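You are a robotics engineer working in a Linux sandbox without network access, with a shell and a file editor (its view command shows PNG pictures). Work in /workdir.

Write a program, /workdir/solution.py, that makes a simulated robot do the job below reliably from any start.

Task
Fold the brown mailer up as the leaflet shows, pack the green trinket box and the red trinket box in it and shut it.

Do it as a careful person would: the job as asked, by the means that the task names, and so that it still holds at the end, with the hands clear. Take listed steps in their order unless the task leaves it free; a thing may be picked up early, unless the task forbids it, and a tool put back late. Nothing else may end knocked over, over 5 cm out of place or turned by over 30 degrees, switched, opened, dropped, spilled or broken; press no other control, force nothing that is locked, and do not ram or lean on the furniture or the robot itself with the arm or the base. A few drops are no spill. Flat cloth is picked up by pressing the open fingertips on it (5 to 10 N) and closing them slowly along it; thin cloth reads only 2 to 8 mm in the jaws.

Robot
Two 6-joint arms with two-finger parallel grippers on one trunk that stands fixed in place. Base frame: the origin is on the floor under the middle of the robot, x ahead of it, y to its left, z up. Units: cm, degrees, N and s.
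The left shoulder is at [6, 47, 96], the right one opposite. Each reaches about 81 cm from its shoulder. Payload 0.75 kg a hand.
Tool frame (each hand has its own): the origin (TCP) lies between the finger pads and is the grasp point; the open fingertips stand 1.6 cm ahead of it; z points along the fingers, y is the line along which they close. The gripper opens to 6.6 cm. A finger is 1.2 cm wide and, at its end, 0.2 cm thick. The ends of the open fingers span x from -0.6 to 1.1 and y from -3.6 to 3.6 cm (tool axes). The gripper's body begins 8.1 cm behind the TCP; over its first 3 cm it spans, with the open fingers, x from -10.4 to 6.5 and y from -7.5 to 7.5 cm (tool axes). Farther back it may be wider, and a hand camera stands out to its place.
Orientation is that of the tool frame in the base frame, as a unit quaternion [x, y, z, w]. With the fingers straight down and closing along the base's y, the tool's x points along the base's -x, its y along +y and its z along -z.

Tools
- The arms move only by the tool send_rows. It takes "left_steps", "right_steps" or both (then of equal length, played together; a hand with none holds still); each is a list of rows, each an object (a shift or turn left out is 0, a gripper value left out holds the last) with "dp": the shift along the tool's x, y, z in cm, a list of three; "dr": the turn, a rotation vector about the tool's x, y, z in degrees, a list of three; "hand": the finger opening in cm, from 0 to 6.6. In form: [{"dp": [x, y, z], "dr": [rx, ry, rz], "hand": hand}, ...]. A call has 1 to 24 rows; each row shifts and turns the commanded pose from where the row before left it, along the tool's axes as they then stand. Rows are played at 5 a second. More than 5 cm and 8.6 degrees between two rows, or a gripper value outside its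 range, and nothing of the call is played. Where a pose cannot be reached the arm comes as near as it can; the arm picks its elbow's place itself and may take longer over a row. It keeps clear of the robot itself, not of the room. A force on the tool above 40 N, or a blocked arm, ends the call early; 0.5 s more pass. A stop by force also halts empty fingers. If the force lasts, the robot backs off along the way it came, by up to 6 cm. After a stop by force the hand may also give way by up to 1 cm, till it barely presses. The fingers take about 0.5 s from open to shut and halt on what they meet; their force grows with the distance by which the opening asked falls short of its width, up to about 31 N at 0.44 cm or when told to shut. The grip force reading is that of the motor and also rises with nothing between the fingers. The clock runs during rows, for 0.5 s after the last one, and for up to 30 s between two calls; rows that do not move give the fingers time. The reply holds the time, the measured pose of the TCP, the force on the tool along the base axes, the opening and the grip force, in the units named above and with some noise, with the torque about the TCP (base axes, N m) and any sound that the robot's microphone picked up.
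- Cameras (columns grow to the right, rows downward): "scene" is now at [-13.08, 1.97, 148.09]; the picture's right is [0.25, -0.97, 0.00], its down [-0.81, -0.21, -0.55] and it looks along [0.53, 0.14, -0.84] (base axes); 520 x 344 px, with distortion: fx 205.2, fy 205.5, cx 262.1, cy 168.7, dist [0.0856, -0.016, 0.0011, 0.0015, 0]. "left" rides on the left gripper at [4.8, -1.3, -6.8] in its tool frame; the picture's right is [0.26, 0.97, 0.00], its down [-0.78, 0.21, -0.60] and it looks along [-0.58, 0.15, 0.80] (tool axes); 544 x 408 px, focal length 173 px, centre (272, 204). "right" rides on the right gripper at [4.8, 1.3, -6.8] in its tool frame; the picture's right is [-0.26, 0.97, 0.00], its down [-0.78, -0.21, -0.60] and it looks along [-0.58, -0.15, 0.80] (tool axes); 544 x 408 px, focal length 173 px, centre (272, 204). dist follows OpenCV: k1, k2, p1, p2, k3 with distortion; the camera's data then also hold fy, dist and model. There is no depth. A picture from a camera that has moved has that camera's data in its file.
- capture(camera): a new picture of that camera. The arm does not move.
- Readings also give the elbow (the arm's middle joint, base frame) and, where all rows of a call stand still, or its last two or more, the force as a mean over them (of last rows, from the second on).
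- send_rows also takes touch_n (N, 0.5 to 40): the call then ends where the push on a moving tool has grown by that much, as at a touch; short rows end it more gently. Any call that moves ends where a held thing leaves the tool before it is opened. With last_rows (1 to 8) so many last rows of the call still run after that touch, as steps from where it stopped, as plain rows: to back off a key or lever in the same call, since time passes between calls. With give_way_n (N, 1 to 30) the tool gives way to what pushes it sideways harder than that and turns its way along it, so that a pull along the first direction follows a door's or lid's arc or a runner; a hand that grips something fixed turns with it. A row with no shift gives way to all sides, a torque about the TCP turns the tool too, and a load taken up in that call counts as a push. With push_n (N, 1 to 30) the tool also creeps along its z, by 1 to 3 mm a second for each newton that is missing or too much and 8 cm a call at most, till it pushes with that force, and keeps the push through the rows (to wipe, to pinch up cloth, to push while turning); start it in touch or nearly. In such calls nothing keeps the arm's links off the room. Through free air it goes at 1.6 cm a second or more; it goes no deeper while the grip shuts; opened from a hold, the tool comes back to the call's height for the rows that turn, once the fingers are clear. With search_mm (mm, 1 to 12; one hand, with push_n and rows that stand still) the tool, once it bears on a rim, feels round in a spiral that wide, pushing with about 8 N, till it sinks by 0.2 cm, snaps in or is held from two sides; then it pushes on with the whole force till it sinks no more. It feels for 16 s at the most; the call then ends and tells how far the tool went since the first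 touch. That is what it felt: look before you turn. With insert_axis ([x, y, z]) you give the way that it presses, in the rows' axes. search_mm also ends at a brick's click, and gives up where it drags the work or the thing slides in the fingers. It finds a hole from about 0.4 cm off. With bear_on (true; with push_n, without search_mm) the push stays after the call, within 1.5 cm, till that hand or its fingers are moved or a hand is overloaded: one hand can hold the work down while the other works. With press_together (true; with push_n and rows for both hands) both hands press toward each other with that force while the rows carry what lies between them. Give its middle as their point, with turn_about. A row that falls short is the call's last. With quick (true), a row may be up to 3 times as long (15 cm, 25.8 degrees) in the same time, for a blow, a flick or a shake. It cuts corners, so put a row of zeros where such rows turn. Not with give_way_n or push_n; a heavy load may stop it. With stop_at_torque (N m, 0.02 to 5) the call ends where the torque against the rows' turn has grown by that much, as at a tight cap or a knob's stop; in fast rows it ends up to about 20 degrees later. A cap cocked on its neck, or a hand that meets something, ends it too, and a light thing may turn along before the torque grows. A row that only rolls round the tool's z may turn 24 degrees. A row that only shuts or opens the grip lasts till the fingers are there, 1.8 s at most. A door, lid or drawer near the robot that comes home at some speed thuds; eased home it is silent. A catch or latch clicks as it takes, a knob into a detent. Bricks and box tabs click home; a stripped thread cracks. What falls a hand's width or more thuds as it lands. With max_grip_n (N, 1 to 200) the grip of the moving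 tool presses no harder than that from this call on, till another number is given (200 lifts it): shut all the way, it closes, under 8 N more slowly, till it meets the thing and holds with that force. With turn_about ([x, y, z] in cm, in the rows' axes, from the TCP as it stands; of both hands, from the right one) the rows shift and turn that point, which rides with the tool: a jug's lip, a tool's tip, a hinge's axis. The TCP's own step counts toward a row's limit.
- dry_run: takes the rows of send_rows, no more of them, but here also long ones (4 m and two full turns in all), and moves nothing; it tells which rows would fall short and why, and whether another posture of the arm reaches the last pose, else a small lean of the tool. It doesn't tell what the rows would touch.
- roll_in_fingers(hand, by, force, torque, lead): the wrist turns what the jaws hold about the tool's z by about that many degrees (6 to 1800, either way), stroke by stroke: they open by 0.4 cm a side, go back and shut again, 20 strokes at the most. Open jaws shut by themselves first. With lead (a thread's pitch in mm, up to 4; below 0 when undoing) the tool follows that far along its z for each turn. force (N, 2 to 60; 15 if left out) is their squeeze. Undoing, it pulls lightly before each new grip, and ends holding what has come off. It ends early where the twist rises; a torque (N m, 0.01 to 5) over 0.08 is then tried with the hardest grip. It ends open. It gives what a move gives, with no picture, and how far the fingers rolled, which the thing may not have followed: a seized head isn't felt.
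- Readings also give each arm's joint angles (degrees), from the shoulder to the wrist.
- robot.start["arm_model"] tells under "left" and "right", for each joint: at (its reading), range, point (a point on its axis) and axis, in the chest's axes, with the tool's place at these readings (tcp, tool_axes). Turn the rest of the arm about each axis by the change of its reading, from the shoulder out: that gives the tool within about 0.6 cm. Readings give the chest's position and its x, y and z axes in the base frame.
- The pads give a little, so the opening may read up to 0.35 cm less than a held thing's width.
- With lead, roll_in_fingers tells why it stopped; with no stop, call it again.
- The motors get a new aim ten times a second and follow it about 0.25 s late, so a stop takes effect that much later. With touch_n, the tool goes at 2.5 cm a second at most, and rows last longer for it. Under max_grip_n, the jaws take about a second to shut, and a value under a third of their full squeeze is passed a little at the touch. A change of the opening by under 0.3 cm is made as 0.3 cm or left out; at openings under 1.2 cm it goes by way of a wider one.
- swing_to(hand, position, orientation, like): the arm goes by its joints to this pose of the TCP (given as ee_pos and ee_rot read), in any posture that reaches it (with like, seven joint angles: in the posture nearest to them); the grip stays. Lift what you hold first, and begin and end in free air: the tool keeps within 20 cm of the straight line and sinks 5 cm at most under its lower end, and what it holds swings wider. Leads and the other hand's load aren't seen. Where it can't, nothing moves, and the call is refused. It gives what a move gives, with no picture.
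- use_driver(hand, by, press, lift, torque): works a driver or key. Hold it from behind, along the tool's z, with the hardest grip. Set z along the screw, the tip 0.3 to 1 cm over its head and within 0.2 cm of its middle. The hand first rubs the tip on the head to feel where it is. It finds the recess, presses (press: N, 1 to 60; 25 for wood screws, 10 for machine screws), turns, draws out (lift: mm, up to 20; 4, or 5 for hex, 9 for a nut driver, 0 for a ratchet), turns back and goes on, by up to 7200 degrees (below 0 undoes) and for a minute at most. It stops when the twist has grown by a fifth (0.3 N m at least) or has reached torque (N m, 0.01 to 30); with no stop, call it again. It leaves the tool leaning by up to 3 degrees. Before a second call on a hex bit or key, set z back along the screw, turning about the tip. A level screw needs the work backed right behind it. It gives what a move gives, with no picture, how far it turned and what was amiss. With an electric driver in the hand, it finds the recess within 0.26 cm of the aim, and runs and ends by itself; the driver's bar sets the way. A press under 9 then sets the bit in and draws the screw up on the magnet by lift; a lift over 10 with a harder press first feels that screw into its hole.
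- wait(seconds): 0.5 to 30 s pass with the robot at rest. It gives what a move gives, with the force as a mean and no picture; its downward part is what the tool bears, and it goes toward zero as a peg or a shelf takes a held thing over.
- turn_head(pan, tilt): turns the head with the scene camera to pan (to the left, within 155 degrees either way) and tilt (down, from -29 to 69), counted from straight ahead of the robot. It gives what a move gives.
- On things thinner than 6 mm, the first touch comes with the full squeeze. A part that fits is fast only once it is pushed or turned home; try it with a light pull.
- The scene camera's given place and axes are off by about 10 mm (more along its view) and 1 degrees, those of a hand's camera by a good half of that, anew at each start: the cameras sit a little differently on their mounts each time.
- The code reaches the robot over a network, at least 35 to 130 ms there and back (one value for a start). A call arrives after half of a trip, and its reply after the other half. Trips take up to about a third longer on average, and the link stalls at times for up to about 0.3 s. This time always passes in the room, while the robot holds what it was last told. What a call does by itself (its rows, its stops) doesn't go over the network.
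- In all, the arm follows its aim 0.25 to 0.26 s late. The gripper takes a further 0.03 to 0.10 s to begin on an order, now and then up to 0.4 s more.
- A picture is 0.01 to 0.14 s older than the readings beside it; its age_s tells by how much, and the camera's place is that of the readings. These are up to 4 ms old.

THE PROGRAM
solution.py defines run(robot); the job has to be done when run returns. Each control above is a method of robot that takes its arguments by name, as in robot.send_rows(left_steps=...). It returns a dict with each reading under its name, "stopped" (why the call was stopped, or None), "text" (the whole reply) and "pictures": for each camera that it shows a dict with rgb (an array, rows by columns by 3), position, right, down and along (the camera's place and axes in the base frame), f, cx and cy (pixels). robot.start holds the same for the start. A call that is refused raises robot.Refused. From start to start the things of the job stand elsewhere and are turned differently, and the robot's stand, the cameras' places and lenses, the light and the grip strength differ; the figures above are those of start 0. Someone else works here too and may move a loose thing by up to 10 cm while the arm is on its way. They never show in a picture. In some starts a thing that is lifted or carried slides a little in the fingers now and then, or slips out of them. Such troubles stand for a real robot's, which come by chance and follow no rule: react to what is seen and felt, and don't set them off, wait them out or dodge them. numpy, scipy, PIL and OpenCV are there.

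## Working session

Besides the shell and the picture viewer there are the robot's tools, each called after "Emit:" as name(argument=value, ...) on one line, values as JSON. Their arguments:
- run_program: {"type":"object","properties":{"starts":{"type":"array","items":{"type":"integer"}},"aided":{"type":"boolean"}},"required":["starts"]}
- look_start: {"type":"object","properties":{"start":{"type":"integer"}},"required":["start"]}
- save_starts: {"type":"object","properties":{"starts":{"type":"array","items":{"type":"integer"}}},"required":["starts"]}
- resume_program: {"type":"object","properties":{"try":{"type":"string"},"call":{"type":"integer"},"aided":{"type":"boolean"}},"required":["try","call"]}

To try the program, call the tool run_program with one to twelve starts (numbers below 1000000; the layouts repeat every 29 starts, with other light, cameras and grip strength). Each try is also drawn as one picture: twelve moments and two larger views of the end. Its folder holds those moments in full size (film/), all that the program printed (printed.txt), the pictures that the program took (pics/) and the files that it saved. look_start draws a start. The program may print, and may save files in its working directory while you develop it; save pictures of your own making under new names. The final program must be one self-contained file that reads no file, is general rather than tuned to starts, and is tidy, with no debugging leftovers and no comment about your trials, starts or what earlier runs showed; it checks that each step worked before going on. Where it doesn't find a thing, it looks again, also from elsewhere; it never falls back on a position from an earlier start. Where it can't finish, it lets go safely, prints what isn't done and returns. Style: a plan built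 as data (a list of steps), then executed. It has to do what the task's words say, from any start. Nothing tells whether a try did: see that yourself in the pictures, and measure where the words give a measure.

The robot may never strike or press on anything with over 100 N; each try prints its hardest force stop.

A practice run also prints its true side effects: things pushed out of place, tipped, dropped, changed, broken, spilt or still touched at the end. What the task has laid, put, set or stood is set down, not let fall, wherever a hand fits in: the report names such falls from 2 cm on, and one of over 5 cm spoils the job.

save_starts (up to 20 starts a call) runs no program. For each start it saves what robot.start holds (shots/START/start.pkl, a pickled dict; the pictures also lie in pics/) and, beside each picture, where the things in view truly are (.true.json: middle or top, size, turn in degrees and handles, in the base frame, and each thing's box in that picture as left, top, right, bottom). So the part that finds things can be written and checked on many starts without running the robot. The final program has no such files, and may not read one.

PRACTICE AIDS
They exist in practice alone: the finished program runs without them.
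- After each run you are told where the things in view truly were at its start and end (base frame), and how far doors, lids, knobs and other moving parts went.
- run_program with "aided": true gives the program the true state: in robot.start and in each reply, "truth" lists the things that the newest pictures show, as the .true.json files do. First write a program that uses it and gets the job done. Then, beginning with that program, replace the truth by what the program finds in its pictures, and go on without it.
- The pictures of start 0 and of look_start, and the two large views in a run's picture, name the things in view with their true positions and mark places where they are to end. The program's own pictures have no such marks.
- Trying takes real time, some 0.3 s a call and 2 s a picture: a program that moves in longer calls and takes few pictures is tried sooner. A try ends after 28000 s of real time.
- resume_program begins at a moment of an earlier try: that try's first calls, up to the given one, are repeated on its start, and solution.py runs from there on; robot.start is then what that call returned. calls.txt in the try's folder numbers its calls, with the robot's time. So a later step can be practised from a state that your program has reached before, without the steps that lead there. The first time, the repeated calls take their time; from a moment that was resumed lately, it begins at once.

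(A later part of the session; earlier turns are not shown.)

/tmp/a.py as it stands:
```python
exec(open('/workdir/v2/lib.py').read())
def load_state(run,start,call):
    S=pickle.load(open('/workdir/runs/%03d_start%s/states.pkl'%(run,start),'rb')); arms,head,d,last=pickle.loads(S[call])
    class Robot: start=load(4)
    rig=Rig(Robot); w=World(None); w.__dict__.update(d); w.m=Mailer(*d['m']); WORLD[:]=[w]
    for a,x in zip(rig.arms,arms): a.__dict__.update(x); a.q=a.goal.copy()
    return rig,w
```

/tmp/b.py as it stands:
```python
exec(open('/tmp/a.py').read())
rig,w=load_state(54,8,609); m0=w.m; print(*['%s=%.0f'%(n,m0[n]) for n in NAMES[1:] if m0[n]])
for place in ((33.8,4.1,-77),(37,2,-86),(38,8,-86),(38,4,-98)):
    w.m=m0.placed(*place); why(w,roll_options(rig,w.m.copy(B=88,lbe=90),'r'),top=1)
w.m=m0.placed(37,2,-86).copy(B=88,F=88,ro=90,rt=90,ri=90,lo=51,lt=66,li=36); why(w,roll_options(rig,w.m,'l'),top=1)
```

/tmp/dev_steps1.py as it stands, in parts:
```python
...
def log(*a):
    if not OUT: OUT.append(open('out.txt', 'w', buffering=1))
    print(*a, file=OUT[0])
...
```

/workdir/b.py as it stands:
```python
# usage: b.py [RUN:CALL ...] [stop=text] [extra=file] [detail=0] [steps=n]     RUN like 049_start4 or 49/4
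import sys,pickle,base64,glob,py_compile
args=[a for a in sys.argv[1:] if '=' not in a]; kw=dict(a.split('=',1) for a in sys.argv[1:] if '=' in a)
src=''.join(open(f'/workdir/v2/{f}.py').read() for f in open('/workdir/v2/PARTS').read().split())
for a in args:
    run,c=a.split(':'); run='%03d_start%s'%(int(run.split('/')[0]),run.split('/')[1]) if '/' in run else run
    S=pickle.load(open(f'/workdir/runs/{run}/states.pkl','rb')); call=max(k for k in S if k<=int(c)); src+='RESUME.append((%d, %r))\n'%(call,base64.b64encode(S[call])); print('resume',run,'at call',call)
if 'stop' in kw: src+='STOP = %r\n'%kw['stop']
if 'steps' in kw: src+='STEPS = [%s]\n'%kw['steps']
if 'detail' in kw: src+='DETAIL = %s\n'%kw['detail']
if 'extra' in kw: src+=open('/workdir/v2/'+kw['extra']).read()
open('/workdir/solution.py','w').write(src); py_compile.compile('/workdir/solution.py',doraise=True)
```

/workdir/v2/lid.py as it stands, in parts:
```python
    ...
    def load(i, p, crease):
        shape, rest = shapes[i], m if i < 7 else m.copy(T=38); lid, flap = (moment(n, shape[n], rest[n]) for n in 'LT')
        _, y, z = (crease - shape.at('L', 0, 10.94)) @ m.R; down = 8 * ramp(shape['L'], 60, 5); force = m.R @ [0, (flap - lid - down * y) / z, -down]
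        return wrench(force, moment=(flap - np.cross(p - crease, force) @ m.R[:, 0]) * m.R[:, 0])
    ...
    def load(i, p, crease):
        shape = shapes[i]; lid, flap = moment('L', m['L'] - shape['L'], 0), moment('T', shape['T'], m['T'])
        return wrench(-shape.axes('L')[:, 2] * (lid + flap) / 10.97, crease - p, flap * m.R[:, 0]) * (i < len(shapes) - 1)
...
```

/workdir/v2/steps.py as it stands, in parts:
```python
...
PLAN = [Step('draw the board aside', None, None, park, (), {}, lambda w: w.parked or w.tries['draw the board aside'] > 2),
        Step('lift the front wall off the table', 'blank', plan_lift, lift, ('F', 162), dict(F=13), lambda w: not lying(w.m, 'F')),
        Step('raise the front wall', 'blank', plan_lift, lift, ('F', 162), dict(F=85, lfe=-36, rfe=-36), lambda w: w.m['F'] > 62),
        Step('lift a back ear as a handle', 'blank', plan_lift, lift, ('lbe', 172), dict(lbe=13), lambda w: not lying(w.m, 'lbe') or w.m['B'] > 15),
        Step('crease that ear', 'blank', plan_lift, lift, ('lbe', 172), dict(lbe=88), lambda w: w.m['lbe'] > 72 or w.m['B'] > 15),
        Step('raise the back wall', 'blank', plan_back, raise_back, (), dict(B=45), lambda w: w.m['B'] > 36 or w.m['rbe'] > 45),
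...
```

Emit:
resume_program(try="069_start85", call=1028, aided=true)

```text
start 85: the program ran to its end; ended at 1828 s after 107 calls; force stops 0; side effects: parcel board was pushed out of place; picture: runs/073_start85/film.png
truly, at the start (base frame, cm): brown mailer middle [30.4, 13.5, 74.1], turned -66.0 degrees; green trinket box middle [50.6, 1.9, 75.7], turned -74.0 degrees; brown mailer inside top [30.8, 13.7, 74.3], turned -66.0 degrees; red trinket box middle [52.6, -5.2, 75.7], turned -74.0 degrees; brown mailer left lid wing middle [41.7, 28.7, 74.1], turned to 0.0 degrees (shut 90.0, open 0.0); mailer leaflet middle [62.9, 48.3, 87.3], turned -37.0 degrees; brown mailer right inner wall middle [37.4, -1.9, 74.1], turned to 0.0 degrees (shut 90.0, open 0.0); brown mailer tuck flap middle [52.4, 23.5, 74.1], turned to -0.0 degrees (shut 90.0, open 0.0); brown mailer right wall top middle [36.2, 0.8, 74.1], turned to 0.0 degrees (shut 90.0, open 0.0); brown mailer lid middle [45.4, 20.3, 74.1], turned to -0.0 degrees (shut 90.0, open 0.0); brown mailer right front ear middle [27.3, 0.6, 74.1], turned to -0.0 degrees (shut 90.0, open 0.0); brown mailer left back ear middle [33.5, 26.4, 74.1], turned to 0.0 degrees (shut 90.0, open 0.0); brown mailer right outer wall middle [35.0, 3.5, 74.1], turned to -0.0 degrees (shut 90.0, open 0.0); brown mailer back wall middle [38.0, 17.0, 74.1], turned to -0.0 degrees (shut 90.0, open 0.0); goods board middle [51.6, -1.7, 74.3], turned -74.0 degrees; brown mailer right back ear middle [42.2, 7.4, 74.1], turned to 0.0 degrees (shut 90.0, open 0.0)
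truly, at the end (base frame, cm): brown mailer middle [40.6, 3.8, 74.1], turned -72.0 degrees; mailer leaflet middle [62.9, 48.3, 87.3], turned -37.0 degrees; brown mailer left wall top middle [38.1, 11.5, 79.5], turned to 90.2 degrees (shut 90.0, open 0.0); brown mailer left lid wing middle [38.0, 10.6, 78.3], turned to 90.8 degrees (shut 90.0, open 0.0); brown mailer left outer wall middle [38.0, 11.8, 76.8], turned to 89.5 degrees (shut 90.0, open 0.0); brown mailer right wall top middle [43.1, -3.8, 79.4], turned to 90.8 degrees (shut 90.0, open 0.0); goods board middle [56.0, -19.8, 74.3], turned -75.0 degrees
truly, parts that move: brown mailer left lid wing turns from 90 (shut) to 0 (open) degrees: 0 at the start, 0 to 90.9 on the way, 90.8 at the end; brown mailer right inner wall turns from 90 (shut) to 0 (open) degrees: 0 at the start, 0 to 88.5 on the way, 88.5 at the end; brown mailer tuck flap turns from 90 (shut) to 0 (open) degrees: -0 at the start, -0.1 to 121.8 on the way, 97.6 at the end; brown mailer right wall top turns from 90 (shut) to 0 (open) degrees: 0 at the start, 0 to 90.8 on the way, 90.8 at the end; brown mailer lid turns from 90 (shut) to 0 (open) degrees: -0 at the start, -2.6 to 80.6 on the way, 80.6 at the end; brown mailer right front ear turns from 90 (shut) to 0 (open) degrees: -0 at the start, -0 to 89.5 on the way, 89.5 at the end; brown mailer left back ear turns from 90 (shut) to 0 (open) degrees: 0 at the start, 0 to 0 on the way, 0 at the end; brown mailer right outer wall turns from 90 (shut) to 0 (open) degrees: -0 at the start, -0 to 89.6 on the way, 89.5 at the end
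Not done: press the lid shut; put the board back
```

```bash
cd /workdir && d=$(ls -d runs/*_start85 | tail -1); echo $d; grep -v trinket $d/out.txt | sed 's/B=9[01] F=[89][09] lbe=90 //; s/rbe=90 rfe=90 //' | cut -c1-150
```

```text
runs/073_start85
## fold the tuck flap 1030
  plan left cost 0.0 gap 1.00 z[0.2 0.0 -1.0] x[-1.0 0.0 -0.2] 
    grip l1038 [-0.1 5.7 18.3] e[-1 0 -1] F[1 0 0] o0.2 g33 B=90 F=90 li=89 lw=91 lo=90 lt=90 ri=88 rw=92 ro=90 rt=91 |38.9 2.4 -74
    f x[0 0 0] l1039 [-0.1 5.7 18.3] e[-1 0 -1] F[4 2 7] o0.2 g33 
    f x[0 0 0] l1040 [-0.1 4.5 18.2] e[-1 3 -1] F[4 0 7] o0.2 g33 L=5 T=10
    f x[0 0 0] l1041 [-0.1 3.1 17.9] e[-1 2 -1] F[3 -1 7] o0.2 g33 L=10 T=22
    f x[0 0 0] l1042 [-0.1 2.3 17.3] e[-1 5 -1] F[0 -1 9] o0.2 g33 L=13 T=38 |39.1 2.5 -73
    f x[0 0 0] l1043 [-0.1 1.3 16.7] e[-1 4 -1] F[0 -2 7] o0.2 g33 L=16 T=53
    f x[0 0 0] l1044 [-0.1 0.5 16.0] e[-1 2 -1] F[-3 -2 6] o0.2 g33 L=19 T=61
    f x[0 0 0] l1045 [0.0 0.2 15.6] e[0 4 0] F[-2 0 6] o0.2 g33 L=21 T=69
    f x[0 0 0] l1046 [0.0 1.3 16.7] e[0 1 -2] F[0 -1 3] o0.2 g33 L=16 T=50
    f x[0 0 0] l1047 [-0.1 3.2 17.7] e[-1 2 -1] F[-1 -1 6] o0.2 g33 L=9 T=33
  => B=91 F=90 li=89 lw=91 lo=90 lt=90 L=7 ri=88 rw=92 ro=90 rt=91 T=32 |39.4 2.5 -73 | fit 0.0 0.0 0.0 [188, 256, 196] 
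## bend the tuck flap further 1056
  plan left cost 1.0 gap 1.00 z[0.3 0.6 -0.7] x[-0.9 0.2 -0.3] hold [8.0 -3.0 5.9] z[-0.5 0.0 -0.9]
    hold r1063 [8.2 -3.0 5.8] e[0 0 0] F[-1 2 12] o0.0 g26 
    glance  | fit 0.2 -0.2 -0.1 [226, 55, 175] 
  plan left cost 0.2 gap 1.00 z[0.3 0.6 -0.7] x[-0.9 0.2 -0.3] 
    f x[0 0 0] l1074 [-0.1 3.0 17.9] e[-1 0 1] F[-5 -1 3] o0.2 g33 
    f x[0 0 0] l1075 [0.0 5.8 18.2] e[0 3 1] F[-4 -3 0] o0.2 g33 B=89 L=-3
    f x[0 0 0] l1076 [0.1 5.5 18.1] e[1 3 2] F[-1 -1 3] o0.2 g33 T=43 |39.5 2.5 -73 t1
    f x[-1 -1 0] l1077 [0.1 4.9 17.7] e[1 1 1] F[0 -1 3] o0.2 g33 T=55
    f x[-1 -1 0] l1078 [0.0 4.9 17.3] e[0 3 1] F[1 -2 2] o0.2 g33 T=68
    f x[-1 -1 0] l1079 [0.0 4.8 16.9] e[0 4 1] F[1 -1 1] o0.2 g33 T=81
    f x[-1 -1 0] l1080 [-0.1 4.7 16.4] e[-1 3 1] F[-3 -1 2] o0.2 g33 T=94 |39.3 2.4 -72
    f x[-1 -1 0] l1081 [-0.1 4.7 17.2] e[-1 5 0] F[3 -1 -2] o0.2 g33 T=71 |39.4 2.4 -73
    f x[-1 -2 0] l1082 [-0.1 3.6 17.7] e[-1 -1 0] F[-1 0 -1] o0.2 g32 L=4 T=46
  => B=89 F=90 li=89 lw=91 lo=90 lt=90 L=4 rfe=90 ri=88 rw=92 ro=90 rt=91 T=46 |39.4 2.4 -73 | fit 0.1 0.1 0.5 [213, 245, 222] 
## tuck the lid in 1092
  plan left cost 0.2 gap 1.00 z[0.3 -0.2 -0.9] x[-0.9 -0.1 -0.3] 
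    f x[0 0 0] l1101 [0.2 5.2 18.4] e[2 1 2] F[8 6 0] o4.6 g0 
    f x[-1 0 0] l1102 [0.1 2.8 17.3] e[1 0 2] F[7 4 1] o4.6 g0 L=12 T=53
    f x[-1 0 -1] l1103 [0.0 2.2 16.5] e[0 1 2] F[7 4 1] o4.6 g0 B=91 T=66
    f x[-1 0 -1] l1104 [0.0 2.0 15.4] e[0 2 -1] F[1 0 5] o4.6 g0 L=14 T=84
    f x[-1 -1 -1] l1105 [-0.1 2.0 14.6] e[-1 1 -2] F[0 -2 5] o4.6 g1 L=16 T=97 |39.4 2.6 -73
    f x[-1 -1 0] l1106 [-0.1 2.0 14.0] e[-1 0 -2] F[0 -2 6] o4.6 g1 L=18 T=106
    f x[-1 -1 0] l1107 [0.0 1.8 13.6] e[0 0 0] F[2 0 9] o3.5 g3 L=19 T=114 |39.8 2.7 -74
    glance  | fit 0.0 -0.1 -0.4 [113, 108, 212] 
    seen L 20 T 113
STOP stopped in row 2 (left hand): the held thing left the tool; the commanded pose i []
    f x[0 0 0] l1114 [0.0 0.2 12.9] e[0 -2 0] F[2 0 7] o3.3 g3 L=28 T=118
    f x[0 0 0] l1115 [0.0 -1.1 11.2] e[0 -4 -6] F[6 1 6] o3.3 g4 L=42 T=122
    f x[0 1 2] l1116 [-0.3 -1.5 10.0] e[-3 2 -7] F[5 0 2] o3.3 g4 L=51 |40.1 3.1 -73
    glance  | fit 0.2 -0.2 -1.1 [118, 26, 107] 
    seen L 52 T 119
    f x[0 0 0] l1120 [-0.3 -2.8 8.6] e[-3 -4 -11] F[0 -1 4] o3.3 g3 L=62 T=120 |40.2 3.3 -73
    f x[0 0 2] l1121 [-0.5 -2.8 7.9] e[-5 1 -8] F[1 0 4] o3.3 g3 L=68 T=115 |40.6 3.7 -72
    f x[0 0 2] l1122 [-0.5 -3.0 6.9] e[-5 2 -8] F[1 0 3] o3.3 g3 L=74
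    f x[0 0 2] l1123 [-0.5 -3.1 6.1] e[-5 2 -8] F[-1 0 4] o3.3 g4 L=79 T=112
    f x[0 0 2] l1124 [-0.7 -3.6 5.9] e[-7 1 -12] F[-1 -1 -1] o4.7 g1 L=80 T=98
  TROUBLE the left hand is held up
  => B=91 F=90 li=89 lw=91 lo=90 lt=90 L=81 rfe=90 ri=88 rw=92 ro=90 rt=91 T=98 |40.6 3.8 -72 | fit -0.1 -0.1 -0.2 [251, 283, 223] T+3 
END calls 105 real 165 s cpu 18 s
```

```bash
cd /workdir && sed -n 1108,1118p runs/073_start85/calls.txt | tr '\n' ';'; python3 - <<'E'
import pickle,numpy as np
np.set_printoptions(precision=2,suppress=True,linewidth=200)
L=pickle.load(open('/workdir/runs/073_start85/log.pkl','rb'))
for i in range(1107-1029,1117-1029):
    r,g=L[i]; print(i+1029, r.get('stopped'), r.get('left_ee_pos'), r.get('left_ft_force'), r.get('left_opening'), g['left'][0]-g['left'][1])
E
grep -c 'held thing' runs/068_start*/out.txt | tr '\n' ' '; for d in runs/06[2468]_start*; do awk '/^## tuck the lid/{on=1} /^## (put|press|open)/{on=0} on&&/STOP/{s=1; printf "%s: ", FILENAME} on&&s&&/ f x/{match($0,/e\[[^]]*\]/); printf "%s", substr($0,RSTART+1,RLENGTH-1)} END{if(s)print ""}' $d/out.txt; done | cut -c1-220
```

```text
1108 1795.6 s capture;1109 1795.7 s capture;1110 1795.8 s capture;1111 1797.6 s send_rows;1112 1798.4 s swing_to;1113 1799.2 s swing_to;1114 1800.0 s send_rows;1115 1801.0 s send_rows;1116 1802.0 s send_rows;1117 1802.1 s capture;1118 1802.2 s capture;1107 None [40.94, 2.94, 88.55] [0.7, -1.8, 8.6] 3.5 [-0.04 -0.21  0.37  0.02 -0.34 -0.45]
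1108 None None None None [-0.04 -0.21  0.37  0.02 -0.34 -0.45]
1109 None None None None [-0.04 -0.21  0.37  0.02 -0.34 -0.45]
1110 None None None None [-0.04 -0.21  0.37  0.02 -0.34 -0.45]
1111 stopped in row 2 (left hand): the held thing left the tool; the commanded pose is now the measured one [39.73, 2.48, 88.18] [-0.9, 1.6, 0.6] 3.26 [-0.27 -0.13  0.13  1.19  0.08 -0.69]
1112 None [39.73, 2.48, 88.19] [-1.4, 1.7, 0.3] 3.26 [-0.27 -0.14  0.13  1.19  0.08 -0.69]
1113 None [39.58, 2.41, 88.1] [0.9, -2.2, 5.7] 3.26 [ 0.3  -0.13  0.14 -0.22 -0.01  0.51]
1114 None [39.57, 2.41, 88.09] [0.7, -2.0, 6.7] 3.26 [ 0.33 -0.15  0.18 -0.31 -0.05  0.61]
1115 None [37.99, 1.8, 86.72] [2.4, -6.0, 5.7] 3.26 [ 0.24  0.63 -0.    0.35  0.1  -0.06]
1116 None [37.21, 1.65, 85.73] [1.4, -5.0, 2.2] 3.3 [-0.36  0.74 -0.14  0.42  0.43 -0.11]
runs/068_start70/out.txt:0 runs/068_start71/out.txt:2 runs/068_start72/out.txt:1 runs/068_start73/out.txt:3 runs/068_start74/out.txt:2 runs/068_start75/out.txt:2 runs/068_start76/out.txt:3 runs/068_start77/out.txt:3 runs/068_start78/out.txt:0 runs/068_start79/out.txt:1 runs/068_start80/out.txt:2 runs/068_start81/out.txt:6 runs/062_start0/out.txt: [-1 0 -1][-2 -1 1][-2 -3 0][-2 -4 1][-1 -4 1][-1 -3 1][-2 -2 1][-6 -1 -3][-7 -1 -4][-5 -1 -2][-3 0 1][-1 0 0]
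runs/062_start2/out.txt: [1 2 7][5 5 15][6 6 18][7 8 17][8 6 15][8 5 16][9 4 16][7 8 16][6 14 18][6 14 17][7 16 20][8 18 23]
runs/062_start20/out.txt: [-1 1 3][-2 0 4][-2 -3 1]runs/062_start20/out.txt: [-1 -3 6][-1 -2 3][1 -1 4][0 -1 5][-3 -1 1][-4 1 0][-5 0 1][-2 1 5][-1 1 9][3 0 2][0 5 1][0 5 1][-2 10 -1][-3 14 1][-2 12 0][-1 4 0][-1 -3 -1][
runs/062_start3/out.txt: [-3 4 -3][3 -2 2][3 3 8][4 4 8][4 6 10][4 2 4][4 3 6][5 3 7][3 11 15][3 16 12][1 7 4][4 11 15][7 16 25]runs/062_start3/out.txt: 
runs/064_start36/out.txt: [2 2 4][2 -1 4][1 3 3][2 1 3][2 -1 1][1 -2 3]runs/064_start36/out.txt: [-1 -5 -3][-1 0 -1][-1 1 -1][1 2 -1][1 3 1]
runs/064_start48/out.txt: [1 -2 2][1 -2 -1][0 -2 -1][0 -2 -1][0 -1 -1][-2 0 -1][-3 4 -1][-3 3 -1][1 0 2][1 0 1]
runs/064_start56/out.txt: [-1 0 -3][1 0 -1][2 0 1][1 -2 1][1 0 1][1 -1 0][0 -2 -1][0 -2 -1][0 0 -2][-1 4 -2][0 3 -1][2 2 2][2 2 2]
runs/066_start58/out.txt: [0 -3 1][1 -3 0][2 -2 0][-1 -1 -1][1 1 -3][3 1 -1][2 2 0][4 1 4][3 0 1]
runs/066_start59/out.txt: [3 0 2][0 0 2][0 0 2][0 1 3][-2 1 -1][-2 5 -1][-2 6 1][4 6 11][6 8 21][2 -2 1][2 -5 -2][2 -2 0][-1 2 -2][-2 0 -5][1 -3 -3][1 -2 0][1 -1 0][1 -3 0][0 -3 0][1 -2 1][1 0 2][0 1 -1][-2 4 -1][-2 6 1]
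runs/066_start60/out.txt: [-4 1 0][-1 1 4][-1 0 7][-2 0 4][-1 -3 3][-1 -4 2][-1 -3 2][-5 -1 1][-5 2 1][-5 1 -1][-1 0 2][-1 0 1]
runs/066_start69/out.txt: [0 -1 5][1 0 5][1 -2 3][0 -3 3][0 -2 2][-1 -2 2][-3 0 1][-2 1 1][0 1 2][0 1 3]
runs/068_start74/out.txt: [-2 3 -3][-1 5 -1][-1 2 2][0 -2 1][-2 4 -1][-2 1 -1][-2 1 -1][-2 1 -1][0 -1 -1][-1 2 -1][0 1 0][1 0 0][-1 0 -1]
runs/068_start75/out.txt: [1 4 1][2 2 2][2 -2 0][0 0 -1][3 0 2][0 -1 -1][-1 0 -1][-2 0 -4][-2 0 -2][-1 2 -1][2 2 2][2 2 0]
runs/068_start81/out.txt: [-1 5 0]runs/068_start81/out.txt: [2 1 0]runs/068_start81/out.txt: [2 2 2][2 1 2][2 3 0][2 1 0][2 1 0][2 1 0][0 0 -2][-1 3 -1][-1 3 -2][1 3 0][1 2 -1]
```

```bash
cd /workdir && cat > v2/x_short2.py <<'E'
TUCK_BEND = (0, 0), (5, 11), (9, 24), (12, 36), (15, 46), (19, 54), (23, 60), (15, 44), (8, 27)
_i = [s.what for s in PLAN].index('bend the tuck flap further'); _done = PLAN[_i].done
PLAN[_i] = PLAN[_i]._replace(done=lambda w: w.tries['tuck the lid in'] == 0 or _done(w))
E
python3 b.py 069_start85:1028 extra=x_short2.py
```

```text
resume 069_start85 at call 1028
```

Emit:
resume_program(try="069_start85", call=1028, aided=true)

```text
start 85: the program ran to its end; ended at 2906 s after 794 calls; force stops 0; side effects: none; picture: runs/074_start85/film.png
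truly, at the start (base frame, cm): brown mailer middle [30.4, 13.5, 74.1], turned -66.0 degrees; green trinket box middle [50.6, 1.9, 75.7], turned -74.0 degrees; brown mailer inside top [30.8, 13.7, 74.3], turned -66.0 degrees; red trinket box middle [52.6, -5.2, 75.7], turned -74.0 degrees; brown mailer left lid wing middle [41.7, 28.7, 74.1], turned to 0.0 degrees (shut 90.0, open 0.0); mailer leaflet middle [62.9, 48.3, 87.3], turned -37.0 degrees; brown mailer right inner wall middle [37.4, -1.9, 74.1], turned to 0.0 degrees (shut 90.0, open 0.0); brown mailer tuck flap middle [52.4, 23.5, 74.1], turned to -0.0 degrees (shut 90.0, open 0.0); brown mailer right wall top middle [36.2, 0.8, 74.1], turned to 0.0 degrees (shut 90.0, open 0.0); brown mailer lid middle [45.4, 20.3, 74.1], turned to -0.0 degrees (shut 90.0, open 0.0); brown mailer right front ear middle [27.3, 0.6, 74.1], turned to -0.0 degrees (shut 90.0, open 0.0); brown mailer left back ear middle [33.5, 26.4, 74.1], turned to 0.0 degrees (shut 90.0, open 0.0); brown mailer right outer wall middle [35.0, 3.5, 74.1], turned to -0.0 degrees (shut 90.0, open 0.0); brown mailer back wall middle [38.0, 17.0, 74.1], turned to -0.0 degrees (shut 90.0, open 0.0); goods board middle [51.6, -1.7, 74.3], turned -74.0 degrees; brown mailer right back ear middle [42.2, 7.4, 74.1], turned to 0.0 degrees (shut 90.0, open 0.0)
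truly, at the end (base frame, cm): brown mailer middle [47.5, 10.9, 74.1], turned -81.0 degrees; green trinket box middle [47.6, 14.1, 75.4], turned -81.0 degrees; brown mailer inside top [47.9, 11.0, 74.3], turned -81.0 degrees; red trinket box middle [47.7, 7.6, 75.4], turned -78.0 degrees; brown mailer left lid wing middle [49.3, 18.5, 84.7], turned to 90.4 degrees (shut 90.0, open 0.0); brown mailer left wall top middle [46.2, 18.8, 79.5], turned to 89.9 degrees (shut 90.0, open 0.0); brown mailer tuck flap middle [49.6, 11.3, 91.6], turned to 44.4 degrees (shut 90.0, open 0.0); mailer leaflet middle [62.9, 48.3, 87.3], turned -37.0 degrees; brown mailer left outer wall middle [46.2, 19.2, 76.8], turned to 89.5 degrees (shut 90.0, open 0.0); brown mailer left inner wall middle [46.3, 18.4, 76.8], turned to 89.3 degrees (shut 90.0, open 0.0); brown mailer lid middle [52.3, 11.7, 84.9], turned to 9.6 degrees (shut 90.0, open 0.0)
truly, parts that move: brown mailer left lid wing turns from 90 (shut) to 0 (open) degrees: 0 at the start, 0 to 94.6 on the way, 90.4 at the end; brown mailer right inner wall turns from 90 (shut) to 0 (open) degrees: 0 at the start, 0 to 88.9 on the way, 88.9 at the end; brown mailer tuck flap turns from 90 (shut) to 0 (open) degrees: -0 at the start, -0.7 to 94.4 on the way, 44.4 at the end; brown mailer right wall top turns from 90 (shut) to 0 (open) degrees: 0 at the start, 0 to 90.8 on the way, 90.4 at the end; brown mailer lid turns from 90 (shut) to 0 (open) degrees: -0 at the start, -12.2 to 87 on the way, 9.6 at the end; brown mailer right front ear turns from 90 (shut) to 0 (open) degrees: -0 at the start, -0 to 89.7 on the way, 89.5 at the end; brown mailer left back ear turns from 90 (shut) to 0 (open) degrees: 0 at the start, 0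 to 0 on the way, 0 at the end; brown mailer right outer wall turns from 90 (shut) to 0 (open) degrees: -0 at the start, -0 to 90.5 on the way, 89.5 at the end
Giving up: could not tuck the lid in
Not done: tuck the lid in; press the lid shut
```

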